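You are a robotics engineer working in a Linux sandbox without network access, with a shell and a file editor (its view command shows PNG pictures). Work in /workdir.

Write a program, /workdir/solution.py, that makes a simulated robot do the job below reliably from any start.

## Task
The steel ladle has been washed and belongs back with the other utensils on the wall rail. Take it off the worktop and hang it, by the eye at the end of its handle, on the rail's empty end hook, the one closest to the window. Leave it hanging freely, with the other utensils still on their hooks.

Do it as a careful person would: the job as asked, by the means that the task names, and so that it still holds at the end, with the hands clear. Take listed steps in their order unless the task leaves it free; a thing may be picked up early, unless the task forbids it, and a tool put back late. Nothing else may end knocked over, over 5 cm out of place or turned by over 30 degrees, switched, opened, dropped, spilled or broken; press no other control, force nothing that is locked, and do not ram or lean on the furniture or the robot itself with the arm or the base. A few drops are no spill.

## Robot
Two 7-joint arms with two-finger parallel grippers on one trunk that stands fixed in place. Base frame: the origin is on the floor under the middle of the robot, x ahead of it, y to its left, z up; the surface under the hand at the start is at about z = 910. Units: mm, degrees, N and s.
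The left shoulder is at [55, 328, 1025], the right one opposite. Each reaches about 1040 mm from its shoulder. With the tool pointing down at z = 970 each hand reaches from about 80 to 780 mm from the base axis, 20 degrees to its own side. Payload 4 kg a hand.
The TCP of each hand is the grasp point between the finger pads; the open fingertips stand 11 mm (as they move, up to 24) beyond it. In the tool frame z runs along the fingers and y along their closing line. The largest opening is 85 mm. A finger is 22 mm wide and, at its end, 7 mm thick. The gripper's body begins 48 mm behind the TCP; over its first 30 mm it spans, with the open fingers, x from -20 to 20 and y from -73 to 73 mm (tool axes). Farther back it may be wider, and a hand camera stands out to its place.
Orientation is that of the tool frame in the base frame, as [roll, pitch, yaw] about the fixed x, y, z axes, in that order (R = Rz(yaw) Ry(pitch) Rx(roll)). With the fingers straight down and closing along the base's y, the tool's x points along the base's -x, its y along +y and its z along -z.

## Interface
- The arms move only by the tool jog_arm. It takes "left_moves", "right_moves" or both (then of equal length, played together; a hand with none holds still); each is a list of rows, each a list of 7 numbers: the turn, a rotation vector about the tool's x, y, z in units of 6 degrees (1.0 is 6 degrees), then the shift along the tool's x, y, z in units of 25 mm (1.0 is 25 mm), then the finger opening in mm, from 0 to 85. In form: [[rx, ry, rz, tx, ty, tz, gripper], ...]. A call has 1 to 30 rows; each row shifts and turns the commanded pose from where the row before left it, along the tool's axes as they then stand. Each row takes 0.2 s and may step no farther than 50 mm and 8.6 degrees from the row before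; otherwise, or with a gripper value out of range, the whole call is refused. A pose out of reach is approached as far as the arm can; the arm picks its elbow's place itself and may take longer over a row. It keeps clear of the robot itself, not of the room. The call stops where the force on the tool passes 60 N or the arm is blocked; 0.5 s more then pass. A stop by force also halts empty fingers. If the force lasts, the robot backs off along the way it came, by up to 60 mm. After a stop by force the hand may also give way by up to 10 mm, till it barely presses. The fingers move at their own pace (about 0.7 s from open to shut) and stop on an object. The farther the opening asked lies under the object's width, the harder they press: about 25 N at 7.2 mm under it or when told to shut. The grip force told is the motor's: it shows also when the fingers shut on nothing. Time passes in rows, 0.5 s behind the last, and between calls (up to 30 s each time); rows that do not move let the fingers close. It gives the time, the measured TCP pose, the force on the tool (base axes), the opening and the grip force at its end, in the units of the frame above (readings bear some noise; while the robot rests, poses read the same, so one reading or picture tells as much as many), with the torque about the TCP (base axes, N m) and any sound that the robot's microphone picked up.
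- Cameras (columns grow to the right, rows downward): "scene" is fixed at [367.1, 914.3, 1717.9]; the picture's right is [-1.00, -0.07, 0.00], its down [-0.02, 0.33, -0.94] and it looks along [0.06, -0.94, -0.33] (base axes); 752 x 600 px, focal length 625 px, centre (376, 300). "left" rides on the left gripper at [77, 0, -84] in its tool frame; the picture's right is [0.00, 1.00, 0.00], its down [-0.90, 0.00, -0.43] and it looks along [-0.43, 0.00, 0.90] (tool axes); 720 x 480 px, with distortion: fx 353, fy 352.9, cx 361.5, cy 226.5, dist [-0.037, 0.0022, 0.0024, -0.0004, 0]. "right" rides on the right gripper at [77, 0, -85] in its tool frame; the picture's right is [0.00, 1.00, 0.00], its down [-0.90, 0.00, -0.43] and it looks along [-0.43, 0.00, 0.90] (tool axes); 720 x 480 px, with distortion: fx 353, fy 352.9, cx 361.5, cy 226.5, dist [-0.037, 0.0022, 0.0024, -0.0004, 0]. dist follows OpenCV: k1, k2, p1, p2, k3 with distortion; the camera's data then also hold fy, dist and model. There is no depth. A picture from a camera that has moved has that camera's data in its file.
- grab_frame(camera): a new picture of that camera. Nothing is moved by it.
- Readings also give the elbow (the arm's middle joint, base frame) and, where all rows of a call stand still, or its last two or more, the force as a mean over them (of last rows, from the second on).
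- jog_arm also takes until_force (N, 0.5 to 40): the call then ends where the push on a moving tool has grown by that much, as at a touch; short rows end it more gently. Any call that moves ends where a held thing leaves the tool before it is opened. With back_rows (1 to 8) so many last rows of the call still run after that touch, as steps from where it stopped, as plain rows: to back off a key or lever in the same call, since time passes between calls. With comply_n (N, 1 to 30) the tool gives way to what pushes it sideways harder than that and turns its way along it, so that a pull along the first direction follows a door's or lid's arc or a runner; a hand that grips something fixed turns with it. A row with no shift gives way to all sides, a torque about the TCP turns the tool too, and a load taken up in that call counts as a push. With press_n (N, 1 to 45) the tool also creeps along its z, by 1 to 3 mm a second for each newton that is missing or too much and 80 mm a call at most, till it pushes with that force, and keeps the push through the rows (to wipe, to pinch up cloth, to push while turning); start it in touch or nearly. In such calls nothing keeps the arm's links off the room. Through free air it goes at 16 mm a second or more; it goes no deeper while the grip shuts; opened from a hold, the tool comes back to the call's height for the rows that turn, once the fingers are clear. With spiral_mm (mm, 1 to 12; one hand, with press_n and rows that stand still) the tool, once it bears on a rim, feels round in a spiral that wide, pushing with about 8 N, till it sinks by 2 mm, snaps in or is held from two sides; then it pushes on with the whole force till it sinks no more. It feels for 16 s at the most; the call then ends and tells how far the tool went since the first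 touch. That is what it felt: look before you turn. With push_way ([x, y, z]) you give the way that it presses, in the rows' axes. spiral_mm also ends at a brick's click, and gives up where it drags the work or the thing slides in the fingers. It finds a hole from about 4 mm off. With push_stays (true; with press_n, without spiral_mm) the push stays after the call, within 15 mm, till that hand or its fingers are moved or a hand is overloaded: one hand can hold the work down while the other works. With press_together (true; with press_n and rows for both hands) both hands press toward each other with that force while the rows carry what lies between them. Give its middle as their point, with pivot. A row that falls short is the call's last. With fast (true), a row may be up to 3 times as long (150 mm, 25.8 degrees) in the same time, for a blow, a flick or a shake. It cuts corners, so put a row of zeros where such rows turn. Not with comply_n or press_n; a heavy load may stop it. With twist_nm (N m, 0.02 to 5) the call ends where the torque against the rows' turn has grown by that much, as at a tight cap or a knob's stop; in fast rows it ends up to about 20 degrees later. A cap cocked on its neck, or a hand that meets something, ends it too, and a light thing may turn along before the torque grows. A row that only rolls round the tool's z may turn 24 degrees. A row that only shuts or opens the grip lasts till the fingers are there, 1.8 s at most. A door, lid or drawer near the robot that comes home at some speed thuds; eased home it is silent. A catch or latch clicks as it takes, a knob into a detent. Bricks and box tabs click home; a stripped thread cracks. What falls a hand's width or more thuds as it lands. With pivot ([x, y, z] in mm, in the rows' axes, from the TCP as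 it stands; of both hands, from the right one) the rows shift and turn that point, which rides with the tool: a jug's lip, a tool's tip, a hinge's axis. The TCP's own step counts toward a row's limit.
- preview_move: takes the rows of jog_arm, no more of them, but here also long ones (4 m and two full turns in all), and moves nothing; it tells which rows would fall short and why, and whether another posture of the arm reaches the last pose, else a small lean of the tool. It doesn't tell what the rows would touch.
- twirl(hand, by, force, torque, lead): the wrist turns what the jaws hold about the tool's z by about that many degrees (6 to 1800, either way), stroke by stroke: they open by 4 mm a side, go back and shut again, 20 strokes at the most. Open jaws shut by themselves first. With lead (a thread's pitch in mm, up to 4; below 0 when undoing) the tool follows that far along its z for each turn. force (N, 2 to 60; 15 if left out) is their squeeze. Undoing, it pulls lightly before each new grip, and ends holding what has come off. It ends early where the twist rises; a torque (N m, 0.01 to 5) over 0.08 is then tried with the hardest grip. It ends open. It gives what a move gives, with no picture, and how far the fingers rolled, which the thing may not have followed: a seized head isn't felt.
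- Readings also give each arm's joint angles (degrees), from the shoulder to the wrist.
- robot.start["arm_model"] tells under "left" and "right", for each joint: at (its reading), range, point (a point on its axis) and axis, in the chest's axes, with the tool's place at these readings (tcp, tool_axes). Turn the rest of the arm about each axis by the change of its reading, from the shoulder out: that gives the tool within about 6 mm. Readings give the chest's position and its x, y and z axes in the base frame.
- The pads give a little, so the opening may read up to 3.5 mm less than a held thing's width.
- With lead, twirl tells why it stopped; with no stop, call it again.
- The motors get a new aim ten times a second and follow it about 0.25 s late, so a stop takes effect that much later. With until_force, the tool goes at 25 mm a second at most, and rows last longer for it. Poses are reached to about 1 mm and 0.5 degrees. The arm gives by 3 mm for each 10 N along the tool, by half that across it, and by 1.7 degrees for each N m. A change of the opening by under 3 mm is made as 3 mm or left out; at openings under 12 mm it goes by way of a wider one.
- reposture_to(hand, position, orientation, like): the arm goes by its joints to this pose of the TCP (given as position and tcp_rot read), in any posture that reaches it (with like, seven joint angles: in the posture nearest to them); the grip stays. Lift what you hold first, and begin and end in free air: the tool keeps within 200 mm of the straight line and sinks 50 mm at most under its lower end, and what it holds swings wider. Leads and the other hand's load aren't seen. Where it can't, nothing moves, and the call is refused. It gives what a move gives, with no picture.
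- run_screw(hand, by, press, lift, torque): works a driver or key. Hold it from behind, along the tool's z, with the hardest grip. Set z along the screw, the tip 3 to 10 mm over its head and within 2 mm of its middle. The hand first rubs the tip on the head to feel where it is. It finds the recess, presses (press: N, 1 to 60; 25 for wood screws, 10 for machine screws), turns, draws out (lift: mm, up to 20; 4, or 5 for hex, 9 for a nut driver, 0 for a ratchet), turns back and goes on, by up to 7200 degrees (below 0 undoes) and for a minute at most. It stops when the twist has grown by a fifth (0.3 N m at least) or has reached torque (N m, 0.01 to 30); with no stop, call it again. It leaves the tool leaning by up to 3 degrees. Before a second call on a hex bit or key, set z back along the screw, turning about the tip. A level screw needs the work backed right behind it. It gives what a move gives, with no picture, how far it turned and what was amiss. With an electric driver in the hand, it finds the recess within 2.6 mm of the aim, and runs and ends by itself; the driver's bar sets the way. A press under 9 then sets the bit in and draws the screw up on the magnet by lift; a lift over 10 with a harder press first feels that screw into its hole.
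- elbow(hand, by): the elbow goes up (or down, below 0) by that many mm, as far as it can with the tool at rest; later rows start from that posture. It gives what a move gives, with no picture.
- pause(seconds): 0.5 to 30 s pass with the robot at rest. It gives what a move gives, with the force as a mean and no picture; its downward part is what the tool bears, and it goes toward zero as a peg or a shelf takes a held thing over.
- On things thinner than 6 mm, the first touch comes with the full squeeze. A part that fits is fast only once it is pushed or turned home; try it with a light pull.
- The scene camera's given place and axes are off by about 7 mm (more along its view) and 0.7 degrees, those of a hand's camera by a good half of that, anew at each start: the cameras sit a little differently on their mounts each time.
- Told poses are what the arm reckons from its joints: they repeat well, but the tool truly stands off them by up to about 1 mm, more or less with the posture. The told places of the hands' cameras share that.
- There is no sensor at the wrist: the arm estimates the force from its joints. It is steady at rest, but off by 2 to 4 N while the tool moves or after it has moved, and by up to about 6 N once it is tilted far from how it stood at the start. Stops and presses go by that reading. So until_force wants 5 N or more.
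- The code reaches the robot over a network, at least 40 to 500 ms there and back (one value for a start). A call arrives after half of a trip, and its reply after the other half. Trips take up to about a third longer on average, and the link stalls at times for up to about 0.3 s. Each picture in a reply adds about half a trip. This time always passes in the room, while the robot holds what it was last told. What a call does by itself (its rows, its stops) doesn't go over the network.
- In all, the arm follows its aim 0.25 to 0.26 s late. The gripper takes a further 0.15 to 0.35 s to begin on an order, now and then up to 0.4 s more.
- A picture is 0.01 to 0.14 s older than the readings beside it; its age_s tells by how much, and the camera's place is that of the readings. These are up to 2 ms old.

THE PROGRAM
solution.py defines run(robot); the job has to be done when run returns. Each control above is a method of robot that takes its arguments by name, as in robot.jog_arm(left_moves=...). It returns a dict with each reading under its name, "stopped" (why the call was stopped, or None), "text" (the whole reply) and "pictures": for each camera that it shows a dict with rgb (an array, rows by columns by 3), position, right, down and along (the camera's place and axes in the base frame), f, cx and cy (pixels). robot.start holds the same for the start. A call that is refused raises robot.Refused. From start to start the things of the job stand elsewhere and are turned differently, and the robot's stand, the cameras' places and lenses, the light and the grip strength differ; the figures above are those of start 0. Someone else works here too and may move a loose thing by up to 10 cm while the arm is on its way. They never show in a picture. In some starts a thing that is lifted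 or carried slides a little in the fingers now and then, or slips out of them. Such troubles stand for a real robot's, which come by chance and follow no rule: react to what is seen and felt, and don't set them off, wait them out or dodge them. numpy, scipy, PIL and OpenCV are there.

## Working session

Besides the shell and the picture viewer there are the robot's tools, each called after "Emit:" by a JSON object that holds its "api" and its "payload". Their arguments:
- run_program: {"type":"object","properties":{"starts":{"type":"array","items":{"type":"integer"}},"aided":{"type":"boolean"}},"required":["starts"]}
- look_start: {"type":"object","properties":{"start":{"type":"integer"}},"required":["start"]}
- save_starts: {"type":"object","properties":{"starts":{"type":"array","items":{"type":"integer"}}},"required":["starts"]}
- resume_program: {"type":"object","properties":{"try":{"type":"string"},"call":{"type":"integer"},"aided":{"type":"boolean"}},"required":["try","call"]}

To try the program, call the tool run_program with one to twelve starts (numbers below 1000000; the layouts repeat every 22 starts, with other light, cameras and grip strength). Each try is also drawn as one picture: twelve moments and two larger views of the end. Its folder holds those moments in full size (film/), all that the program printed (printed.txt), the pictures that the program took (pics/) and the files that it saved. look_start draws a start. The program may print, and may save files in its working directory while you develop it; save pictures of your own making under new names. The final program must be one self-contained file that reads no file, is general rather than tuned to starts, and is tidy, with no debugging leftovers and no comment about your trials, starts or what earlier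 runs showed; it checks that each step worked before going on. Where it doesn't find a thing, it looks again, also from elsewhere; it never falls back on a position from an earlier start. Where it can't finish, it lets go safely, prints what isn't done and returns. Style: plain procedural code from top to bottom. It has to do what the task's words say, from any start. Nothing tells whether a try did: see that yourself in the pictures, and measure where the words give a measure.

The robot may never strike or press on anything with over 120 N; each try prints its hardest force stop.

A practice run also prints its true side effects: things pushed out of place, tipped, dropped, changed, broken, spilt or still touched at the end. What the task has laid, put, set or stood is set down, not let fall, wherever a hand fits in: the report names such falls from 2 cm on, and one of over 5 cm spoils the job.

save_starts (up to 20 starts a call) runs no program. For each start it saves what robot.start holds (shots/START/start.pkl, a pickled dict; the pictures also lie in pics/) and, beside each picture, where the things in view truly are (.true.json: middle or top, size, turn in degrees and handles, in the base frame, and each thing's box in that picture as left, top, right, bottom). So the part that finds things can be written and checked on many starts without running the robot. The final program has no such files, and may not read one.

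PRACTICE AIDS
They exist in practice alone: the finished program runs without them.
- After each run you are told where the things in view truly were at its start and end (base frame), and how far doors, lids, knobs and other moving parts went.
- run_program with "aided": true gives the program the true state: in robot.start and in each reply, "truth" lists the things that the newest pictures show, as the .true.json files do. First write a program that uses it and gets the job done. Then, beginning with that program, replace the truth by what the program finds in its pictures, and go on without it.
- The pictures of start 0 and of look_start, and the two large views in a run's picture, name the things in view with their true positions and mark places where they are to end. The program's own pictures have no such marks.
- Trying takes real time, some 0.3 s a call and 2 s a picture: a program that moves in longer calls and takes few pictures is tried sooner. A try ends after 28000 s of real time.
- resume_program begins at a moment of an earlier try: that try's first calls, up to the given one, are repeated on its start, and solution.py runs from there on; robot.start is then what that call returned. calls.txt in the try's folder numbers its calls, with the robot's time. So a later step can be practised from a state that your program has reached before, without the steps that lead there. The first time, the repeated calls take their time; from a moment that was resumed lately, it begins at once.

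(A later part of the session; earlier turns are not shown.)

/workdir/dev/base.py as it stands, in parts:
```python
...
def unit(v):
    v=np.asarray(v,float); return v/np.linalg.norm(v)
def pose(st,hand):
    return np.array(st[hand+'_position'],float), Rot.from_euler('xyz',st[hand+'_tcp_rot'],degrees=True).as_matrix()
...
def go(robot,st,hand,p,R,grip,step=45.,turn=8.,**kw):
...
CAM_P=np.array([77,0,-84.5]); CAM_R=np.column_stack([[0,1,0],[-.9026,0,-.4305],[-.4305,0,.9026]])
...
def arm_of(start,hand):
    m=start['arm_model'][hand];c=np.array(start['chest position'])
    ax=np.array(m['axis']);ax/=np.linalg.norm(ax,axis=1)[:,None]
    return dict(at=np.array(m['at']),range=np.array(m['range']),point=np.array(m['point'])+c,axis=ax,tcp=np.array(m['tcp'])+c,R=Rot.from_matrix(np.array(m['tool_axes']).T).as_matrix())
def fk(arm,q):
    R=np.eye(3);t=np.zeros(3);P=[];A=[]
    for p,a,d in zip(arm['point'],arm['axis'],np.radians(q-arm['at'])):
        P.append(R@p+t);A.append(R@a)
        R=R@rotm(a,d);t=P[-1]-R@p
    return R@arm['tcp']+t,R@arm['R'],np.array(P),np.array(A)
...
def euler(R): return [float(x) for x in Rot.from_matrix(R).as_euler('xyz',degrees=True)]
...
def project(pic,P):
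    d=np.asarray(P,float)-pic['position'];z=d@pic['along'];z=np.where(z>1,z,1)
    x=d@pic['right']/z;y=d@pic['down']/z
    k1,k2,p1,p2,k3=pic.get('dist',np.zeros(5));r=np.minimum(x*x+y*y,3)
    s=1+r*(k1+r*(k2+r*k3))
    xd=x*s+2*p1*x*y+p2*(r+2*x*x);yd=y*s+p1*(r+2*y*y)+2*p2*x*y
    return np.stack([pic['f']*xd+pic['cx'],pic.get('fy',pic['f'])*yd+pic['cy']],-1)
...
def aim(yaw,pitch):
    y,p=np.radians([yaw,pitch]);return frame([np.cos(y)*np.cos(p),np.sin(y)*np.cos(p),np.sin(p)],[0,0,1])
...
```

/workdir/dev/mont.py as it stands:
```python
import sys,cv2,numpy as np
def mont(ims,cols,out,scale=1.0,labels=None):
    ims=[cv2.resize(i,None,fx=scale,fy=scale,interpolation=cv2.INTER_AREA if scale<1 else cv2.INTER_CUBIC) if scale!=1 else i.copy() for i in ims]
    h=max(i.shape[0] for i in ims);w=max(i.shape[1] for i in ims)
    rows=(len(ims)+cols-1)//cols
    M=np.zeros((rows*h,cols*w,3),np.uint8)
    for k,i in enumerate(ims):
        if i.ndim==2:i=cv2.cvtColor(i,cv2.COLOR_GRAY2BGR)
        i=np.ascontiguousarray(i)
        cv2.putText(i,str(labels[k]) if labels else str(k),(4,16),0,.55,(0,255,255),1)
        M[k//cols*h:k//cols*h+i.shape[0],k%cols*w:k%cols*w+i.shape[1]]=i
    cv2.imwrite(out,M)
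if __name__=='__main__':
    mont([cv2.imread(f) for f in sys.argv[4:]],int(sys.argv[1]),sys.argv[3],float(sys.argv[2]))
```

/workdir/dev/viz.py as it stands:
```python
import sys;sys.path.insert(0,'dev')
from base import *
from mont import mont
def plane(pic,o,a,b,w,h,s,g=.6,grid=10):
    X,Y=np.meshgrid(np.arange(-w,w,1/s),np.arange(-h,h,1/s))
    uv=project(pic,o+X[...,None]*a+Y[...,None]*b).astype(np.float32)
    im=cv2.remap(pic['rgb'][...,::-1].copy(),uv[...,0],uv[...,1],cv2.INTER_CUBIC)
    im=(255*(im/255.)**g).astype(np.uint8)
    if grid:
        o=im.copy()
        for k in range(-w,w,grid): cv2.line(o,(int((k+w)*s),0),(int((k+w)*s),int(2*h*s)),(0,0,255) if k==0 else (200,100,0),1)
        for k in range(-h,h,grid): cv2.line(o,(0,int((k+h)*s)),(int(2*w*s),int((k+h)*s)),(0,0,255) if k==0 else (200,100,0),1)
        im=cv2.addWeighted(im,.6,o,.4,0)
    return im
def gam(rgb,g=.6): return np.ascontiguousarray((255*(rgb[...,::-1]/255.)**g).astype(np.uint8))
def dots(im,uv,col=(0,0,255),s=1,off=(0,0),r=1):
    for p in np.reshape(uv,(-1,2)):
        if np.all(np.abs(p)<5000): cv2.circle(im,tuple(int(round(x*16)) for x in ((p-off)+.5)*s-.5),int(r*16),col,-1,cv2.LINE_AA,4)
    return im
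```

View /workdir/pics/a.png

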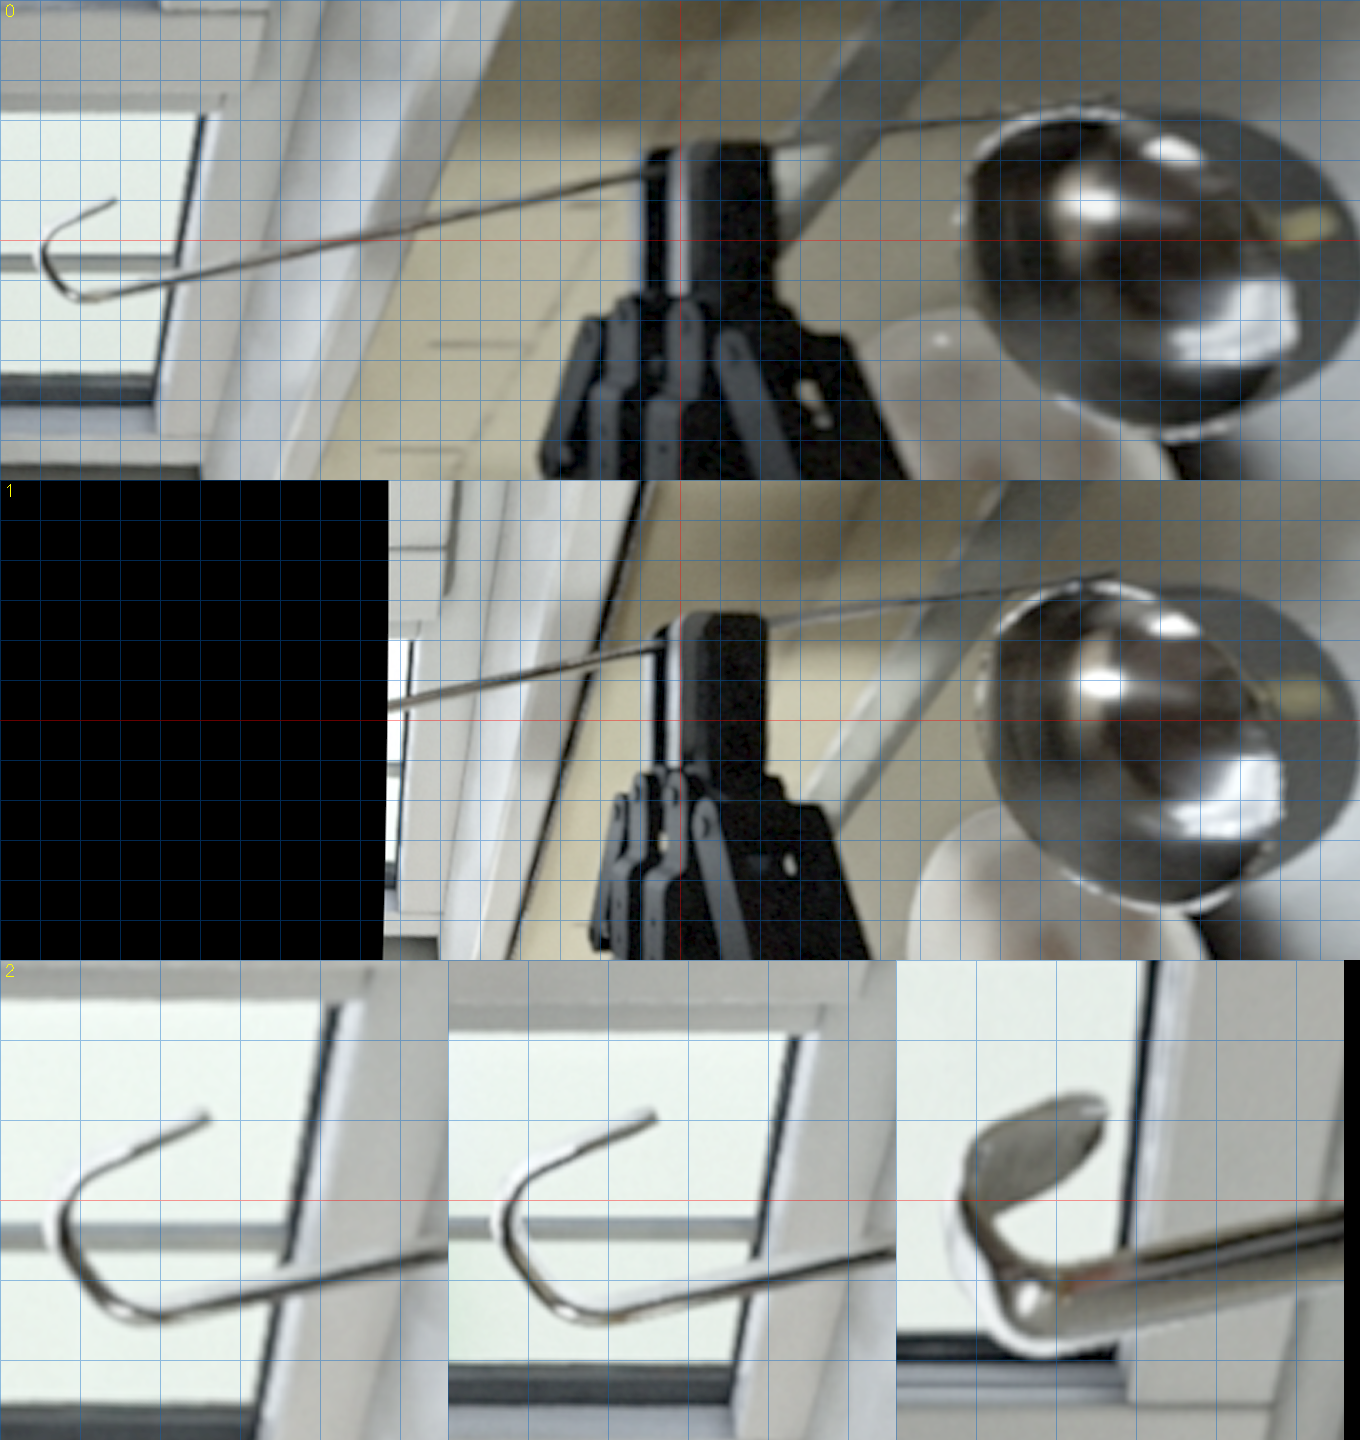

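```bash
cd /workdir; cat > dev/z5.py <<'EOF'
from viz import *
ims=[]
for sn,h in [(17,'left'),(9,'left'),(3,'right'),(16,'right')]:
    s=pickle.load(open(f'shots/{sn}/start.pkl','rb'));pic=s['pictures'][h];p,R=pose(s,h)
    print(sn,h,np.round(R.T@(pic['position']-p),1),np.round(R.T@pic['along'],3),np.round(R.T@pic['right'],3),pic['f'],pic['cx'],pic['cy'])
    pts=np.array([[x,sg*y,z] for sg in(1,-1) for x in(11,-11) for y in (42.6,49.6) for z in(11,-27)])
    uv=project(pic,p+pts@R.T)
    im=cv2.resize(gam(pic['rgb'],.5)[260:450,130:600],None,fx=2,fy=2,interpolation=cv2.INTER_CUBIC)
    ims.append(dots(im,uv,s=2,off=(130,260),r=2))
mont(ims,2,'pics/a.png',.85)
EOF
python3 dev/z5.py
```

```text
17 left [ 77.4  -0.3 -84. ] [-0.431 -0.     0.902] [0.002 1.    0.001] 353.0 361.5 226.5
9 left [ 77.5  -0.1 -84.4] [-0.43  -0.     0.903] [-0.  1.  0.] 353.0 361.5 226.5
3 right [ 77.2  -0.1 -85.2] [-0.431 -0.001  0.903] [-0.     1.     0.001] 353.0 361.5 226.5
16 right [ 77.3   0.3 -85.6] [-0.43  -0.001  0.903] [0.001 1.    0.001] 353.0 361.5 226.5
```

View /workdir/pics/a.png

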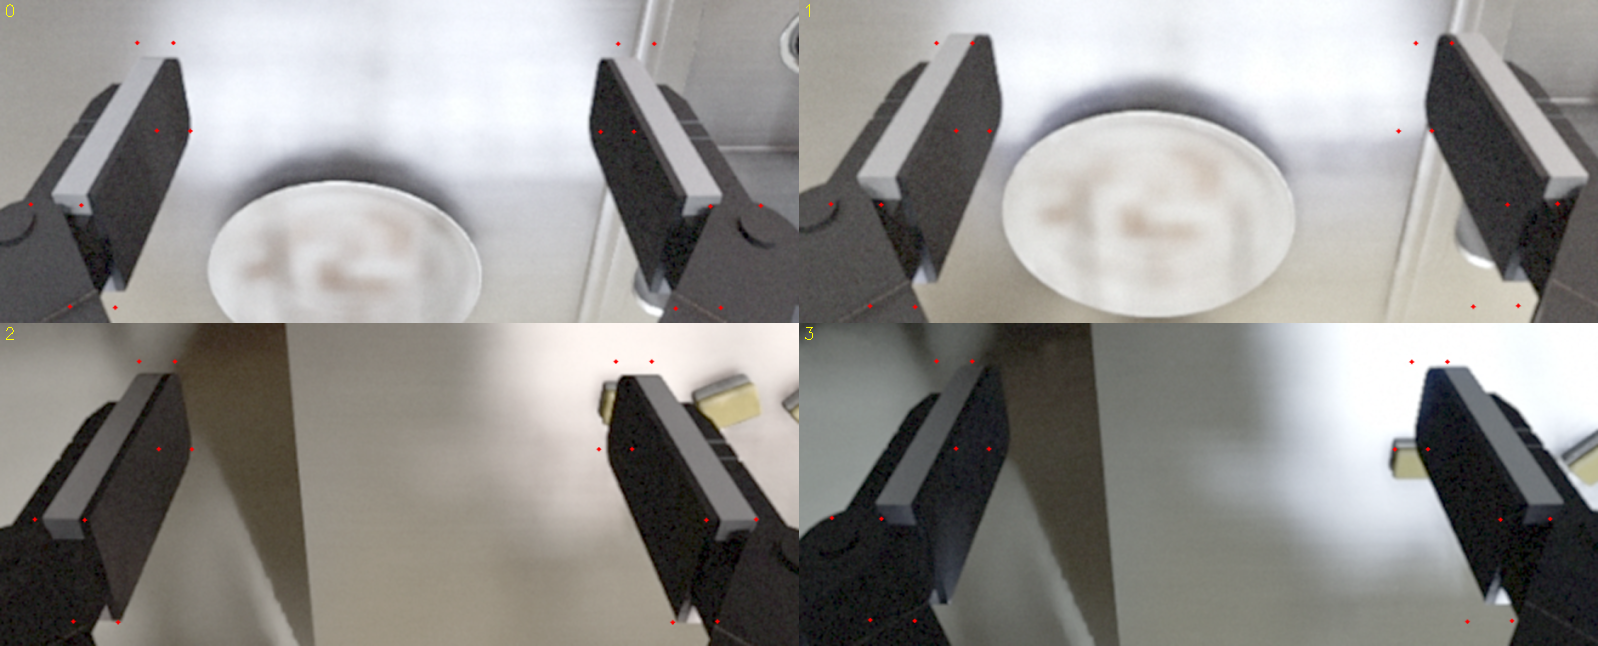

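```bash
cd /workdir; cat > dev/e4.py <<'EOF'
def run(robot):
    st=robot.start
    def rp(hand,q):
        nonlocal st
        q=np.array(q,float);pp,RR,_,_=fk(arm_of(robot.start,hand),q)
        try:
            st=robot.reposture_to(hand=hand,position=[float(x) for x in pp],orientation=euler(RR),like=[float(x) for x in q])
            print('ok ',q,st[hand+'_joint angles'],np.round(pp),st['stopped'],st['clock'])
        except robot.Refused as ex: print('refused',q,np.round(pp),ex)
    for q in ([-55,-3,-38,85,-10,85,-75],[0,15,0,85,0,70,0],[0,15,0,95,0,20,0],[0,15,0,100,0,-10,0],[0,15,0,105,0,-30,0],[0,15,0,110,0,-50,0],[-15,2,2,110,30,-36,-28],[-15,10,2,105,30,-36,-28],[0,15,0,95,0,20,0],[0,15,0,100,90,20,-90],[0,15,0,105,150,35,-150],[0,15,0,85,0,70,0],[0,15,0,85,0,70,170],[0,15,0,85,0,70,-170],[0,15,0,85,0,70,0]):
        rp('right',q)
    st=go(robot,st,'right',[660,-420,1380],aim(0,10),85)
    st=go(robot,st,'right',[550,-420,1450],aim(0,15),85)
    st=go(robot,st,'right',[700,-420,1500],aim(0,15),85)
    st=go(robot,st,'right',[500,-20,1300],aim(50,15),85)
    st=go(robot,st,'right',[700,-420,1500],aim(0,15),85)
EOF
cat dev/base.py dev/e4.py > solution.py
```

```text
(no output)
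```

Emit:
{"api": "run_program", "payload": {"starts": [1]}}

```text
start 1: the program ran to its end; ended at 97 s after 20 calls; force stops 0; side effects: none; picture: runs/008_start1/film.png
truly, at the start (base frame, mm): ladle middle [446.0, -176.0, 954.0], turned 110.0 degrees; left utensil rail hook top [892.0, -430.0, 1555.0], turned -90.0 degrees; dishwasher tablet middle [630.0, -191.0, 917.0], turned 90.0 degrees; dishwasher tablet middle [630.0, -131.0, 917.0], turned 115.0 degrees; greasy plate middle [700.0, 300.0, 920.0], turned 90.0 degrees; dishwasher tablet middle [630.0, -71.0, 917.0], turned 140.0 degrees
truly, at the end (base frame, mm): ladle middle [446.0, -176.0, 954.0], turned 110.0 degrees; left utensil rail hook top [892.0, -430.0, 1555.0], turned -90.0 degrees; whisk middle [893.0, -537.0, 1412.0], turned 92.0 degrees; slotted spoon middle [892.0, -730.0, 1397.0], turned 173.0 degrees; greasy plate middle [700.0, 300.0, 920.0], turned 90.0 degrees
ok  [-55.  -3. -38.  85. -10.  85. -75.] [-54.3, -2.9, -37.5, 85.0, -9.9, 85.1, -75.1] [ 416. -373. 1186.] None 4.5
ok  [ 0. 15.  0. 85.  0. 70.  0.] [0.1, 14.8, -0.1, 85.3, 0.2, 69.7, -0.2] [ 532. -328. 1072.] None 9.2
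ok  [ 0. 15.  0. 95.  0. 20.  0.] [-0.1, 15.0, -0.2, 94.8, 0.2, 20.5, -0.4] [ 701. -328. 1125.] None 12.7
ok  [  0.  15.   0. 100.   0. -10.   0.] [0.8, 14.9, 0.9, 99.8, 1.0, -9.6, -1.3] [ 753. -328. 1218.] None 15.1
ok  [  0.  15.   0. 105.   0. -30.   0.] [1.3, 14.9, 1.5, 105.1, 0.3, -30.1, -0.9] [ 751. -328. 1274.] None 17.2
ok  [  0.  15.   0. 110.   0. -50.   0.] [1.4, 14.9, 1.6, 110.0, 0.0, -50.0, -0.4] [ 725. -328. 1331.] None 19.2
ok  [-15.   2.   2. 110.  30. -36. -28.] [-12.7, 1.9, 4.3, 110.2, 29.9, -36.0, -27.7] [ 659. -416. 1379.] None 21.6
ok  [-15.  10.   2. 105.  30. -36. -28.] [-12.8, 9.9, 4.4, 105.1, 30.0, -36.1, -28.3] [ 711. -430. 1342.] None 23.0
ok  [ 0. 15.  0. 95.  0. 20.  0.] [-0.1, 15.0, -0.1, 95.1, -0.2, 19.7, 0.4] [ 701. -328. 1125.] None 26.8
ok  [  0.  15.   0. 100.  90.  20. -90.] [1.2, 14.9, 1.6, 100.0, 89.1, 19.4, -89.4] [ 717. -435. 1175.] None 32.2
ok  [   0.   15.    0.  105.  150.   35. -150.] [-0.5, 14.9, -0.9, 104.9, 149.0, 34.9, -149.0] [ 737. -418. 1280.] None 36.2
ok  [ 0. 15.  0. 85.  0. 70.  0.] [-0.9, 14.9, -1.2, 85.1, 0.4, 69.8, -0.4] [ 532. -328. 1072.] None 44.6
ok  [  0.  15.   0.  85.   0.  70. 170.] [-2.8, 15.0, -3.8, 85.1, 1.2, 69.8, 168.7] [ 532. -329. 1072.] None 54.1
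ok  [   0.   15.    0.   85.    0.   70. -170.] [1.7, 14.9, 2.2, 85.1, -0.5, 69.9, -169.3] [ 532. -329. 1072.] None 72.1
ok  [ 0. 15.  0. 85.  0. 70.  0.] [-1.8, 14.9, -2.5, 85.2, 0.9, 69.6, -0.7] [ 532. -328. 1072.] None 81.5
go right [ 660 -420 1380] err [ 2.2 -0.8 -1.2] 0.4 None [101.4, -49.8, 65.2, 111.0, -36.0, -43.2, 85.1] [4.5, -2.4, 2.5] 85.2 86.7
go right [ 550 -420 1450] err [-0.6  0.8  0.1] 0.4 None [82.0, -46.7, 44.5, 116.1, -47.3, -41.8, 88.0] [4.0, -2.2, 1.2] 85.2 88.0
go right [ 700 -420 1500] err [0.  0.1 1. ] 0.3 None [107.2, -42.1, 68.6, 90.6, -43.0, -32.8, 91.9] [2.7, -1.7, 2.8] 85.2 89.6
go right [ 500  -20 1300] err [ 0.  -1.1  1.1] 0.5 None [140.1, -63.0, 65.6, 131.5, -13.8, -49.4, 74.1] [2.4, -1.7, 0.6] 85.2 93.3
go right [ 700 -420 1500] err [-0.6  2.4  0.7] 0.4 None [106.6, -41.2, 69.1, 90.5, -43.8, -31.7, 91.4] [2.8, -3.9, 2.6] 85.2 97.0
```

```bash
cd /workdir; cat > dev/eng.py <<'EOF'
from base import *
def edge_maps(rgb):
    grey=np.log(rgb.astype(np.float32).mean(axis=2)+20)
    def slope(s):
        g=cv2.GaussianBlur(grey,(0,0),s)
        return cv2.Sobel(g,cv2.CV_32F,1,0)/8+1j*cv2.Sobel(g,cv2.CV_32F,0,1)/8
    fine=slope(.8)
    sharp=np.maximum(np.abs(fine)-np.abs(slope(3.)),0)
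    level=max(3*np.median(np.abs(fine)),.012)
    e=sharp/(sharp+level)*(fine/(np.abs(fine)+1e-9))**2
    e=np.dstack([e.real,e.imag]).astype(np.float32)
    return e
def lookup(img,uv):
    uv=uv.astype(np.float32);sh=uv.shape[:-1];uv=uv.reshape(-1,sh[-1],2)
    out=cv2.remap(img,uv,None,cv2.INTER_LINEAR)
    return out.reshape(sh+out.shape[2:])
def support(pic,P,T,blur):
    uv=project(pic,P);t=project(pic,P+T)-uv
    if blur not in pic['maps']:
        e=pic['edges'];pic['maps'][blur]=cv2.GaussianBlur(e,(0,0),blur)*(1+.5*blur) if blur else e
    e=lookup(pic['maps'][blur],uv)
    a,b=t[...,0],t[...,1]
    return (e[...,0]*(b*b-a*a)-e[...,1]*2*a*b)/(a*a+b*b+1e-6)
def climb(score,x,spread,blurs=(3,3,2,2,1,1,1,0,0,0,0,0),n=150):
    rng=np.random.default_rng(0);x=np.array(x,float);L=np.diag(np.array(spread,float))
    for b in blurs:
        X=x+rng.standard_normal((n,len(x)))@L.T;X[0]=x
        s=score(X,b);top=X[np.argsort(-s)[:n//10]];d=top-top.mean(0)
        L=np.linalg.cholesky(.75*d.T@d/len(d)+.25*L@L.T+1e-9*np.eye(len(x)));x=top.mean(0)
    return x,float(score(x[None],0)[0])
def finger_outline(width):
    P=[];T=[];h=width/2
    for s in(1,-1):
        for a,b,n in(((10.5,1,9.7),(10.5,5.5,9.7),8),((6,0,11),(-6,0,11),10),((-11,0,6),(-11,0,-20),14),((11,7,6),(11,7,-2),6)):
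            a=np.array(a,float);b=np.array(b,float)
            P.append((np.linspace(a,b,n)+[0,h,0])*[1,s,1]);T.append(np.tile(unit(b-a)*[1,s,1],(n,1)))
    return np.vstack(P),np.vstack(T)
def prep(pic):
    pic['edges']=edge_maps(pic['rgb']);pic['maps']={};return pic
def mount_error(pics,width=85.2):
    P,T=finger_outline(width)
    def score(X,b):
        return np.mean([support(pic,pic['tcp'][0]+(P-X[:,None])@pic['tcp'][1].T,T@pic['tcp'][1].T,b).mean(1) for pic in pics],0)
    G=np.stack(np.meshgrid(*[np.arange(-10,10.1,1.)]*2,np.arange(-12,12.1,2)),-1).reshape(-1,3)
    return climb(score,G[np.argmax(score(G,1))],[1,1,2],(1,1,0,0,0,0,0,0))
EOF
cat > dev/c1.py <<'EOF'
from viz import *
from eng import *
np.set_printoptions(suppress=True,precision=1,linewidth=150)
ims=[];O=[]
for sn in range(21):
  s=pickle.load(open(f'shots/{sn}/start.pkl','rb'));line=''
  for h in('left','right'):
    pic=prep(s['pictures'][h]);pic['tcp']=p,R=pose(s,h)
    x,sc=mount_error([pic]);O.append(x);line+=f'{x} {sc:.2f}   '
    P,T=finger_outline(85.2);uv=project(pic,p+(P-x)@R.T)
    im=cv2.resize(gam(pic['rgb'],.5)[265:425,150:280],None,fx=2,fy=2,interpolation=cv2.INTER_CUBIC)
    if h=='right' or sn<3: ims.append(dots(im,uv,s=2,off=(150,265),r=1))
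  print(sn,line)
O=np.array(O);print(O.mean(0),O.std(0),O[::2].mean(0),O[1::2].mean(0))
mont(ims[:12],6,'pics/a.png')
for f,h in(('runs/005_start16/pics.pkl','right'),('runs/005_start16/pics.pkl','left'),('runs/007_start5/pics.pkl','right')):
    Ps=[prep(p) for p in pickle.load(open(f,'rb')) if p['hand']==h]
    print(f,h,[mount_error([p])[0] for p in Ps[:6]],mount_error(Ps))
EOF
time python3 dev/c1.py | sed 's/array//g'
```

```text
0 [-0.2 -0.2 -2.1] 0.71   [ 2.9 -2.7 -0.4] 0.73   
1 [-1.2 -1.7  4.6] 0.68   [-4.4  1.5  1.8] 0.58   
2 [-0.4  1.3  0.6] 0.73   [ 3.8 -2.7  1.3] 0.53   
3 [ 4.3  2.5 -4.3] 0.76   [ 0.3 -0.6  1.3] 0.72   
4 [2.8 4.2 5.8] 0.65   [-2.1  1.1  4.5] 0.63   
5 [ 0.8 -4.4  4.2] 0.63   [-3.9 -1.4 -2.3] 0.67   
6 [-0.7 -2.6  2.1] 0.74   [-1.1  0.1  2.1] 0.80   
7 [-0.3  1.3 10.7] 0.64   [ 2.8 -3.7 -2.6] 0.61   
8 [-1.   4.7  2.3] 0.65   [ 0.4 -0.9 -1.3] 0.69   
9 [-4.2 -4.   0.8] 0.69   [-2.5 -1.5 -2.6] 0.62   
10 [ -0.3   2.1 -13.1] 0.65   [-0.5  3.4  4.9] 0.78   
11 [ 1.1 -0.8 -9.4] 0.63   [-1.3  0.7 -0.1] 0.61   
12 [-5.4 -0.2 -3. ] 0.61   [ 0.8  0.5 -0. ] 0.69   
13 [-2.8  0.2  2.9] 0.57   [ 2.9  2.  -6.9] 0.61   
14 [-2.2 -0.5  7.6] 0.74   [-1.4  4.9  2.8] 0.57   
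15 [0.8 2.1 2.8] 0.67   [ 0.4 -1.9  1.3] 0.70   
16 [ 0.1  0.  -0.3] 0.73   [ 0.6 -4.3 -1.5] 0.61   
17 [ 4.3  1.2 -3.4] 0.68   [ 2.  -7.1  7.9] 0.51   
18 [ 0.2 -1.2 -0.1] 0.65   [-2.4  3.5  7.9] 0.64   
19 [-5.8  1.   4.7] 0.68   [ 2.2  1.8 -6. ] 0.55   
20 [ 3.  -1.1 -3.3] 0.73   [-1.3  4.6  3.2] 0.73   
[-0.2  0.   0.6] [2.5 2.7 4.6] [-0.3  0.2  0.5] [-0.1 -0.1  0.7]
runs/005_start16/pics.pkl right [([ 0.7, -3.8, -1.8]), ([ 0.7, -4.2, -1.2]), ([ 1.1, -3.5, -1.9]), ([ 1.1, -3.4, -1.2]), ([ 0.5, -3.5, -2.1]), ([ 0.7, -3.8, -1.8])] (([ 0.8, -3.7, -1.8]), 0.6734891999008309)
runs/005_start16/pics.pkl left [([-0.1, -0.2,  0.1]), ([ 0.5,  0.2, -0.3]), ([ 0.3,  0. , -0.6]), ([ 0.1,  0.1, -0.2]), ([-0.3,  0.1, -0.1]), ([ 0.6, -0. , -0.1])] (([ 0.1,  0.1, -0.3]), 0.6411811174302223)
runs/007_start5/pics.pkl right [([-4.1, -1. , -2.4]), ([-4.1, -0.6, -2.3]), ([-4.2, -1.1, -2.3]), ([-2.8, -0.7, -2.7]), ([-4.3, -1.2, -2.6]), ([-3.4, -0.3, -1.8])] (([-4. , -0.8, -2.5]), 0.46525363569752276)
real	0m4.922s
user	0m4.347s
sys	0m0.766s
```

View /workdir/pics/a.png

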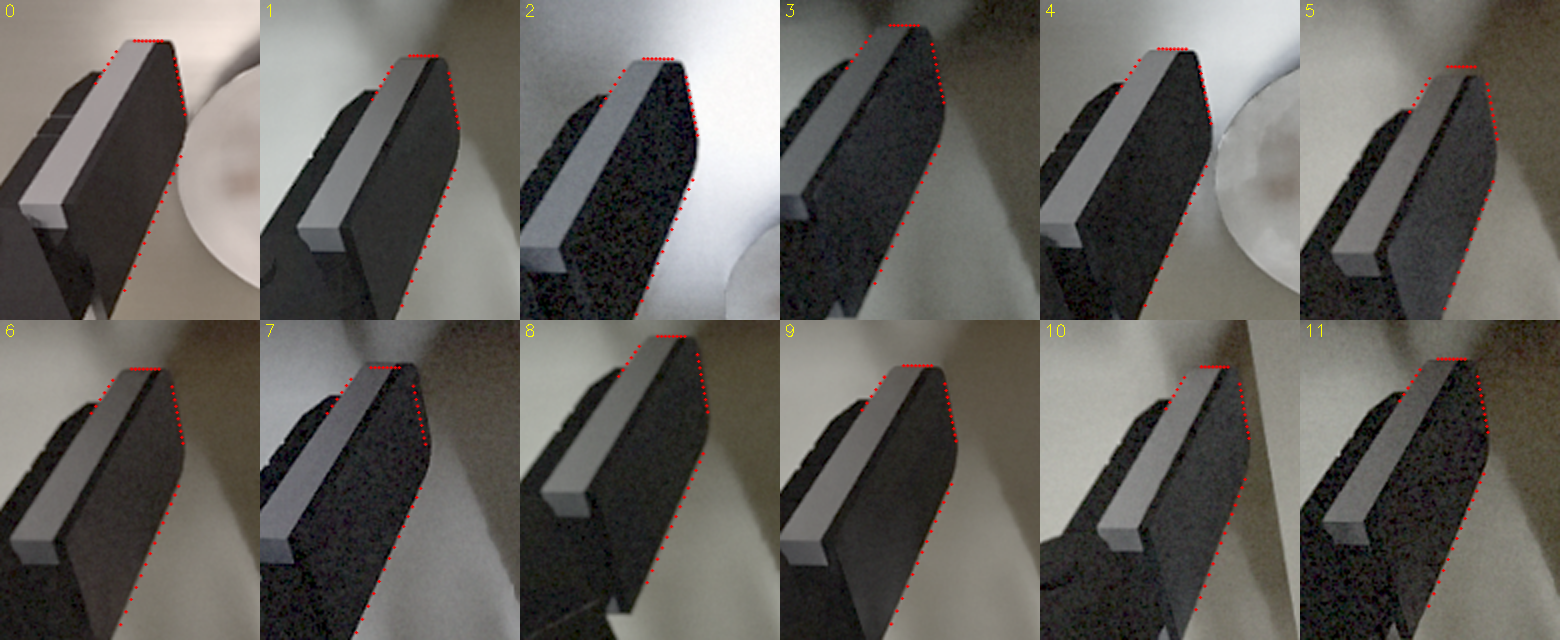

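```bash
cd /workdir; cat >> dev/eng.py <<'EOF'
def mount_error(pics,width=85.2):
    P,T=finger_outline(width)
    def score(X,b):
        Rm=Rot.from_rotvec(np.radians(X[:,3:4])*CAM_R[:,2]).as_matrix()
        Q=(P-X[:,None,:3]-CAM_P)@Rm+CAM_P
        return np.mean([support(pic,pic['tcp'][0]+Q@pic['tcp'][1].T,T@pic['tcp'][1].T,b).mean(1) for pic in pics],0)
    G=np.stack(np.meshgrid(*[np.arange(-12,12.1,1.)]*2,np.arange(-18,18.1,2),[0]),-1).reshape(-1,4)
    return climb(score,G[np.argmax(score(G,2))],[1.5,1.5,3,.8],(2,2,1,1,1,1,0,0,0,0,0,0),300)
def corrected(pic,x):
    p,R=pic['tcp'];pic=dict(pic);Q=Rot.from_rotvec(np.radians(x[3])*pic['along']).as_matrix()
    pic['position']=pic['position']+R@x[:3];pic['right']=Q@pic['right'];pic['down']=Q@pic['down']
    return pic
def rod_outline(pic,C,T,A,B):
    d=np.cross(T,C-pic['position']);a=(d*A).sum(-1,keepdims=True);b=(d*B).sum(-1,keepdims=True)
    o=(a*A+b*B)/np.sqrt(a*a+b*b+1e-9)
    return np.concatenate([C+o,C-o],-2),np.concatenate([T,T],-2)
def resample(pts,step):
    pts=np.array(pts,float);s=np.r_[0,np.cumsum(np.linalg.norm(np.diff(pts[:,:3],axis=0),axis=1))]
    t=np.arange(step/2,s[-1],step);f=lambda t:np.column_stack([np.interp(t,s,c) for c in pts.T])
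    Q=f(t);T=(f(t+.7)-f(t-.7))[:,:3];return Q,T/np.linalg.norm(T,axis=1)[:,None]
EOF
cat > dev/c2.py <<'EOF'
from viz import *
from eng import *
np.set_printoptions(suppress=True,precision=2,linewidth=170)
O=[]
for sn in range(21):
  s=pickle.load(open(f'shots/{sn}/start.pkl','rb'))
  for h in('left','right'):
    pic=prep(s['pictures'][h]);pic['tcp']=p,R=pose(s,h)
    x,sc=mount_error([pic]);O.append([*x,sc])
O=np.array(O);print(O.mean(0),O.std(0),O.min(0),O.max(0))
Ps=[prep(p) for p in pickle.load(open('runs/005_start16/pics.pkl','rb')) if p['hand']=='right']
for p in Ps: print(mount_error([p])[0],end='')
x,sc=mount_error(Ps);print('\n',x,sc);Ps=[corrected(p,x) for p in Ps]
def hook(g):
    L,tip,r,rad,rx,rz,rr,end=g
    a=np.linspace(0,np.pi/2,5)
    pts=[(-L,0,tip)]+[(-L+r-r*np.cos(t),0,r-r*np.sin(t)) for t in a]+[(L-r+r*np.sin(t),0,r-r*np.cos(t)) for t in a]+[(L,0,44)]
    pts=np.array(pts);s=np.r_[0,np.cumsum(np.linalg.norm(np.diff(pts,axis=0),axis=1))]
    C,T=resample(pts,s[-1]/45.01);C=C[:45];T=T[:45];A=np.tile([0,rad,0],(45,1));B=np.cross(T,A)
    y=np.linspace(end-2,-80,20);C2=np.column_stack([y*0+rx,y,y*0+rz]);T2=np.tile([0,1,0],(20,1))
    caps=np.array([[-L,k,tip] for k in(-1,0,1)]+[[rx,end,rz+k] for k in(-3,-1,1,3)]);ct=np.array([[0,1,0]]*3+[[0,0,1]]*4)
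    return np.vstack([C,C2]),np.vstack([T,T2]),np.vstack([A,np.tile([rr,0,0],(20,1))]),np.vstack([B,np.tile([0,0,rr],(20,1))]),caps,ct
H=np.array([842,-430,1555.])
def outl(pic,X):
    M=[np.array(m) for m in zip(*[hook(x[3:]) for x in X])];o=H+X[:,None,:3]
    P,T=rod_outline(pic,M[0]+o,*M[1:4]);return np.concatenate([P,M[4]+o],1),np.concatenate([T,M[5]],1)
use=[Ps[i] for i in(1,2,3,4,5,7,8,9)]
def score(X,b):
    M=[np.array(m) for m in zip(*[hook(x[3:]) for x in X])];o=H+X[:,None,:3];s=0
    for pic in use:
        P,T=rod_outline(pic,M[0]+o,*M[1:4]);s=s+support(pic,np.concatenate([P,M[4]+o],1),np.concatenate([T,M[5]],1),b).mean(1)
    return s/len(use)
g,sc=climb(score,[0,0,-1.5,14.5,18,6,1.7,23,53,5.5,35],[1.5,.7,1,1,1,1,.2,1.5,1.5,.4,2],(2,2,1,1,1,1,1,0,0,0,0,0,0,0,0,0,0),400);print(g,sc)
ims=[]
for pic in use:
    c=project(pic,H+[5,5,25]).round().astype(int);im=cv2.resize(gam(pic['rgb'],.5)[c[1]-90:c[1]+90,c[0]-80:c[0]+80],None,fx=2.5,fy=2.5,interpolation=cv2.INTER_CUBIC)
    ims.append(dots(im,project(pic,outl(pic,g[None])[0]),s=2.5,off=c-[80,90],r=.8))
mont(ims,4,'pics/a.png')
EOF
time python3 dev/c2.py | sed 's/array//g'
```

```text
[-0.28  0.04  0.67 -0.03  0.69] [2.49 2.48 4.82 0.29 0.06] [ -5.75  -4.8  -12.83  -0.67   0.59] [ 4.32  4.48 12.48  0.85  0.8 ]
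[ 0.68 -3.64 -1.77  0.15][ 0.71 -4.13 -1.17  0.08][ 1.14 -3.42 -1.88  0.1 ][ 1.07 -3.34 -1.22  0.06][ 0.6  -3.25 -1.98  0.22][ 0.75 -3.62 -1.76  0.18][ 0.53 -3.86 -1.71  0.07][ 0.27 -3.7  -1.61  0.29][ 0.89 -3.41 -1.92  0.39][ 0.77 -4.28 -1.7   0.07][ 0.58 -3.52 -1.74  0.35]
 [ 0.76 -3.6  -1.71  0.16] 0.6818651404592541
[-0.33 -0.07 -1.1  14.66 18.76  8.85  1.55 21.87 55.22  4.65 31.63] 0.5276152556713453
real	0m9.551s
user	0m8.799s
sys	0m1.089s
```

View /workdir/pics/a.png

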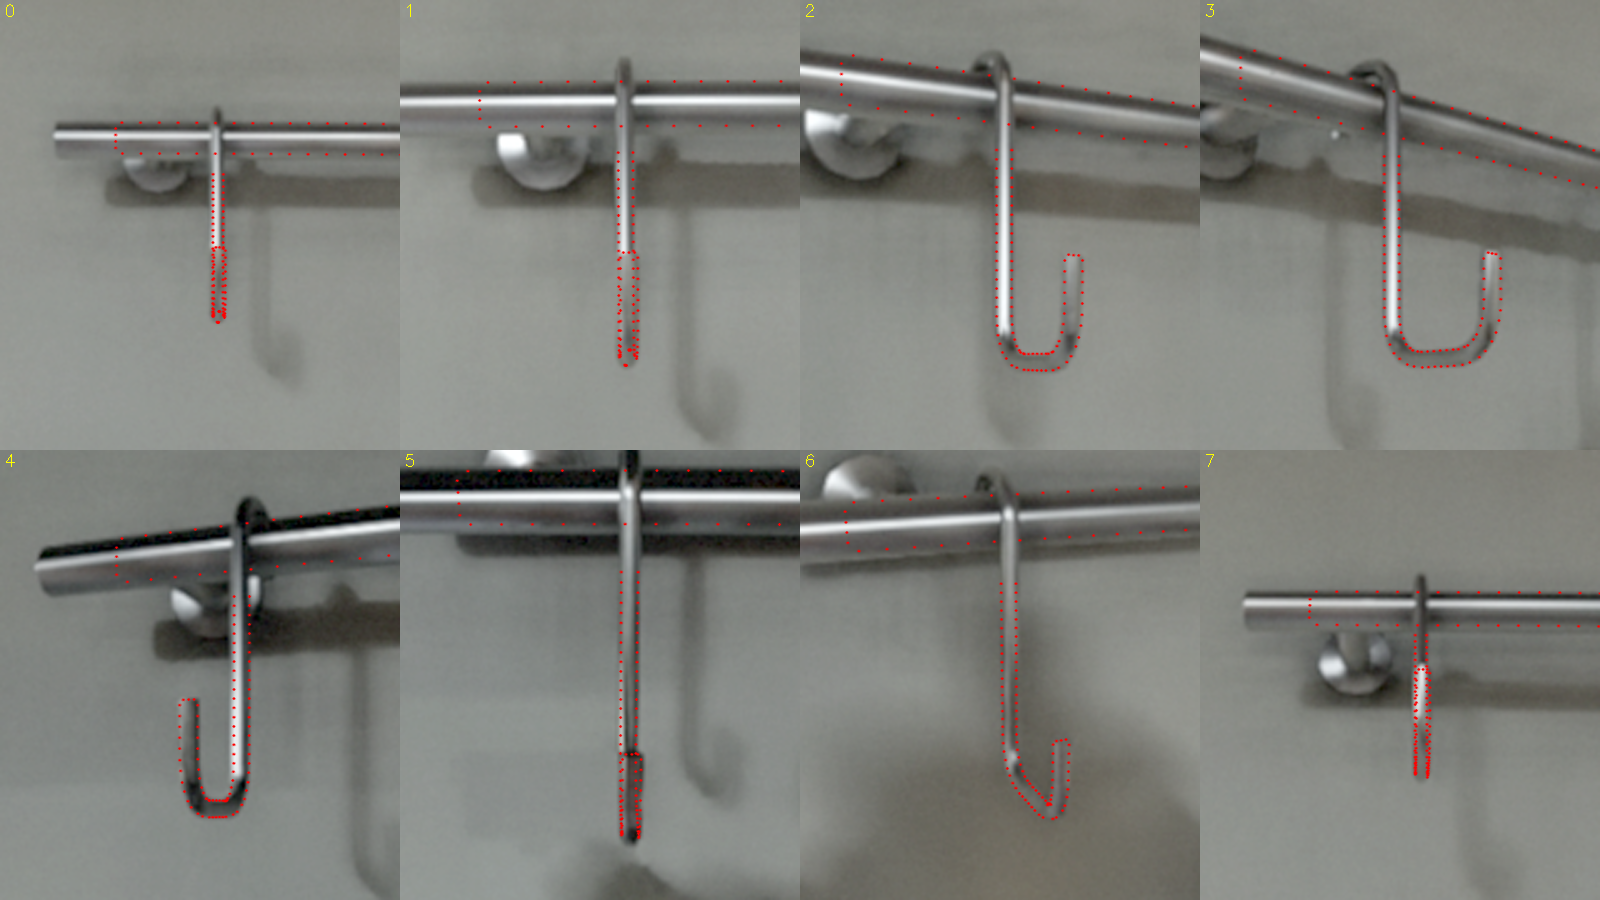

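```bash
cd /workdir; cat > dev/c3.py <<'EOF'
from viz import *
from eng import *
np.set_printoptions(suppress=True,precision=1,linewidth=170)
def load(f,h,idx,cal=None):
    Ps=pickle.load(open(f,'rb'));x,sc=mount_error([prep(Ps[i]) for i in (cal or idx)]);print(x,sc)
    return [corrected(prep(Ps[i]),x) for i in idx]
S=[load('runs/007_start5/pics.pkl','right',[7,8,9,10,11,12]),load('runs/007_start5/pics.pkl','left',[0,1,2,3],[0,1,2]),load('runs/005_start16/pics.pkl','left',[11,12,13,14])]
# a, n, halfwidth, halfthick
prof=np.array([[21.6,-22.7,3,.8],[17,-21.8,6,.9],[10.9,-20.7,7.5,1],[5.2,-19,8.3,1.2],[1.8,-16.9,8.6,1.2],[0,-13.5,9,1.3],[.7,-9.1,9.3,1.4],[2.9,-4.3,9.5,1.5],[5.4,-1.2,9.7,1.5],[9,.3,9.8,1.6],[30,0,9.8,1.7],[70,0,8.5,1.6],[110,0,7,1.5],[150,0,6.2,1.4],[190,.2,5.8,1.2],[225,3,5.8,1],[258,5.8,6.5,1]])
bowl=np.array([262,46,41,0, 39.5,15, 34,28, 22,38.])
K=len(prof)
def model(prof,bowl):
    pts=np.column_stack([prof[:,0],prof[:,0]*0,prof[:,1:]])
    t=np.r_[np.arange(.25,9,.5),np.arange(9.1,K-1,.2)];f=lambda t:np.column_stack([np.interp(t,np.arange(K),c) for c in pts.T])
    Q=f(t);T=(f(t+.2)-f(t-.2))[:,:3];T/=np.linalg.norm(T,axis=1)[:,None]
    A=Q[:,3:4]*[0,1,0];B=np.cross(T,[0,1,0])*Q[:,4:5]
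    k=np.array([np.cos(np.radians(bowl[3])),0,np.sin(np.radians(bowl[3]))]);e=np.cross(k,[0,1,0]);c=np.array([bowl[0],0,bowl[1]])
    th=np.linspace(0,2*np.pi,36,endpoint=False)[:,None];rim=c+bowl[2]*(np.cos(th)*e+np.sin(th)*[0,1,0]);rt=-np.sin(th)*e+np.cos(th)*[0,1,0]
    rh=np.vstack([[bowl[2],0],bowl[4:].reshape(-1,2)]);g=lambda t:np.column_stack([np.interp(t,np.arange(4),c) for c in rh.T])
    t=np.linspace(.2,2.9,10);W=g(t);D=g(t+.3)-g(t-.3);D/=np.linalg.norm(D,axis=1)[:,None]
    return Q[:,:3],T,A,B,rim,rt,c,k,W,D
def outline(cam,M):
    C,T,A,B,rim,rt,c,k,W,D=M
    P,TT=rod_outline({'position':cam},C,T,A,B)
    d=c+W[:,1:]*k-cam;dk=d@k;r=d-dk[:,None]*k;rho=np.linalg.norm(r,axis=1);e1=r/rho[:,None];e2=np.cross(k,e1)
    cs=np.clip((-W[:,0]+D[:,0]/D[:,1]*dk)/rho,-1,1)[:,None];sn=np.sqrt(1-cs**2)
    Ps=[P,rim];Ts=[TT,rt]
    for sg in(1,-1):
        e=cs*e1+sg*sn*e2;p=c+W[:,1:]*k+W[:,:1]*e;nrm=D[:,1:]*e-D[:,:1]*k;t=np.cross(nrm,p-cam)
        Ps.append(p);Ts.append(t/np.linalg.norm(t,axis=1)[:,None])
    return np.vstack(Ps),np.vstack(Ts)
def place(o,R,x): return o+R@x[:3],R@Rot.from_rotvec(np.radians(x[3:])).as_matrix()
def ry(d): return Rot.from_euler('y',d,degrees=True).as_matrix()
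p,R=S[0][0]['tcps']['left'];u=-R[:,0];n=-R[:,2];R0=np.column_stack([u,np.cross(n,u),n])@ry(12.5);poses=[(p+u*-168+n*16.3,R0)]
for c,yaw in(([301,27,0],76),([405,9,0],-95)):
    Rz=Rot.from_euler('z',yaw,degrees=True).as_matrix();poses.append((c+Rz@[-152,0,936],Rz@ry(6)))
MID=np.array([150,0,0])
def world(pic,M,o,R):
    P,T=outline(R.T@(pic['position']-o),M);return P@R.T+o,T@R.T
def sc_set(k,M,o,R,b): return np.mean([support(pic,*[a[None] for a in world(pic,M,o,R)],b).mean() for pic in S[k]])
for it in range(4):
    M=model(prof,bowl)
    for k in range(3):
        def pl(x):
            o,R=poses[k];o2,R2=place(o+R@MID,R,x);return o2-R2@MID,R2
        x,s=climb(lambda X,b:np.array([sc_set(k,M,*pl(x),b) for x in X]),np.zeros(6),np.array([3,2,2,2,.7,.7])*(1 if it==0 else .4),(3,2,2,1,1,1,0,0,0) if it==0 else (1,1,0,0,0,0),120);poses[k]=pl(x);print(k,x,round(s,3))
    tot=lambda M,b:sum(sc_set(k,M,*poses[k],b) for k in range(3))
    bowl,s=climb(lambda X,b:np.array([tot(model(prof,x),b) for x in X]),bowl,np.array([2,1,1,3,1,1,2,2,2,2])*(1 if it<2 else .4),(2,2,1,1,1,0,0),100);print(bowl,s)
    if it:
      for i in range(K):
        for j,d in((0,.5),(1,.3),(2,.3),(3,.2)):
            if j==0 and i>8: continue
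            best=[]
            for dd in(0,-d,d,-2*d,2*d):
                q=prof.copy();q[i,j]+=dd;best.append((tot(model(q,bowl),0)-1e-4*abs(dd),dd))
            prof[i,j]+=max(best)[1]
print(prof.tolist(),bowl.round(1).tolist());M=model(prof,bowl)
for o,R in poses: print(o,Rot.from_matrix(R).as_euler('xyz',degrees=True))
pickle.dump((prof,bowl,poses),open('dev/ladle.pkl','wb'))
ims=[]
for k,i,at,sz in((0,3,10,70),(0,4,10,70),(0,5,10,70),(0,1,270,80),(1,2,275,100),(2,1,275,100),(2,2,275,70),(2,3,275,100),(2,1,20,50),(2,0,20,50),(0,0,275,60),(1,3,130,130)):
    pic=S[k][i];o,R=poses[k];c=project(pic,o+R@[at,0,35 if at>200 else -10]).round().astype(int);s=200/sz
    im=cv2.warpAffine(gam(pic['rgb'],.5),np.array([[s,0,s*(sz-c[0]+.5)-.5],[0,s,s*(sz-c[1]+.5)-.5]]),(400,400),flags=cv2.INTER_CUBIC)
    ims.append(dots(im,project(pic,world(pic,M,o,R)[0]),s=s,off=c-sz,r=1.2))
mont(ims,4,'pics/a.png')
EOF
time python3 dev/c3.py | sed 's/array//g; s/\([0-9]\.[0-9][0-9]\)[0-9]*/\1/g' | tail -12
```

```text
0 [-0.1  0.6  0.1  0.7 -0.1  0.1] 0.28
1 [ 0.2 -0.3 -0.2 -0.8  0.1 -0.2] 0.35
2 [ 0.  -0.2 -0.4 -0.2  0.2 -0.1] 0.37
[260.1  46.4  41.5  -4.1  38.6  14.6  35.2  26.   23.9  36.5] 1.01
0 [-0.   0.7  0.1  0.  -0.   0.3] 0.29
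1 [ 0.   0.2 -0.1  0.1 -0.1  0. ] 0.37
2 [ 0.3 -0.8  0.5  1.2  0.  -0.3] 0.38
[260.   46.6  41.4  -3.9  38.6  14.8  35.1  25.6  24.3  36.5] 1.05
[[20.1, -22.4, 4.5, 0.60], [18.0, -21.8, 5.7, 0.89], [12.4, -20.4, 8.4, 0.8], [6.2, -19.6, 7.7, -1.11e-16], [2.8, -18.1, 8.9, -1.11e-16], [-1.0, -12.60, 9.0, 0.7], [0.7, -8.5, 9.00, 0.99], [2.9, -4.0, 9.8, 0.70], [4.9, -1.8, 9.7, 2.3], [9.0, 0.3, 10.10, 1.20], [30.0, -0.6, 9.5, 1.5], [70.0, 1.2, 8.2, 0.6], [110.0, -0.6, 7.3, 0.90], [150.0, -0.89, 4.40, 1.2], [190.0, -0.09, 4.30, 0.4], [225.0, 2.7, 4.9, 1.59], [258.0, 4.9, 6.5, 0.20]] [260.0, 46.6, 41.4, -3.9, 38.6, 14.8, 35.1, 25.6, 24.3, 36.5]
[ 538.7   52.3 1352.9] [177.4  78.  -41.3]
[ 263.3 -118.4  930.4] [ 0.7  4.8 76.3]
[419.6 157.7 936.9] [  3.6   6.5 -94.7]
real	0m22.463s
user	0m22.352s
sys	0m0.336s
```

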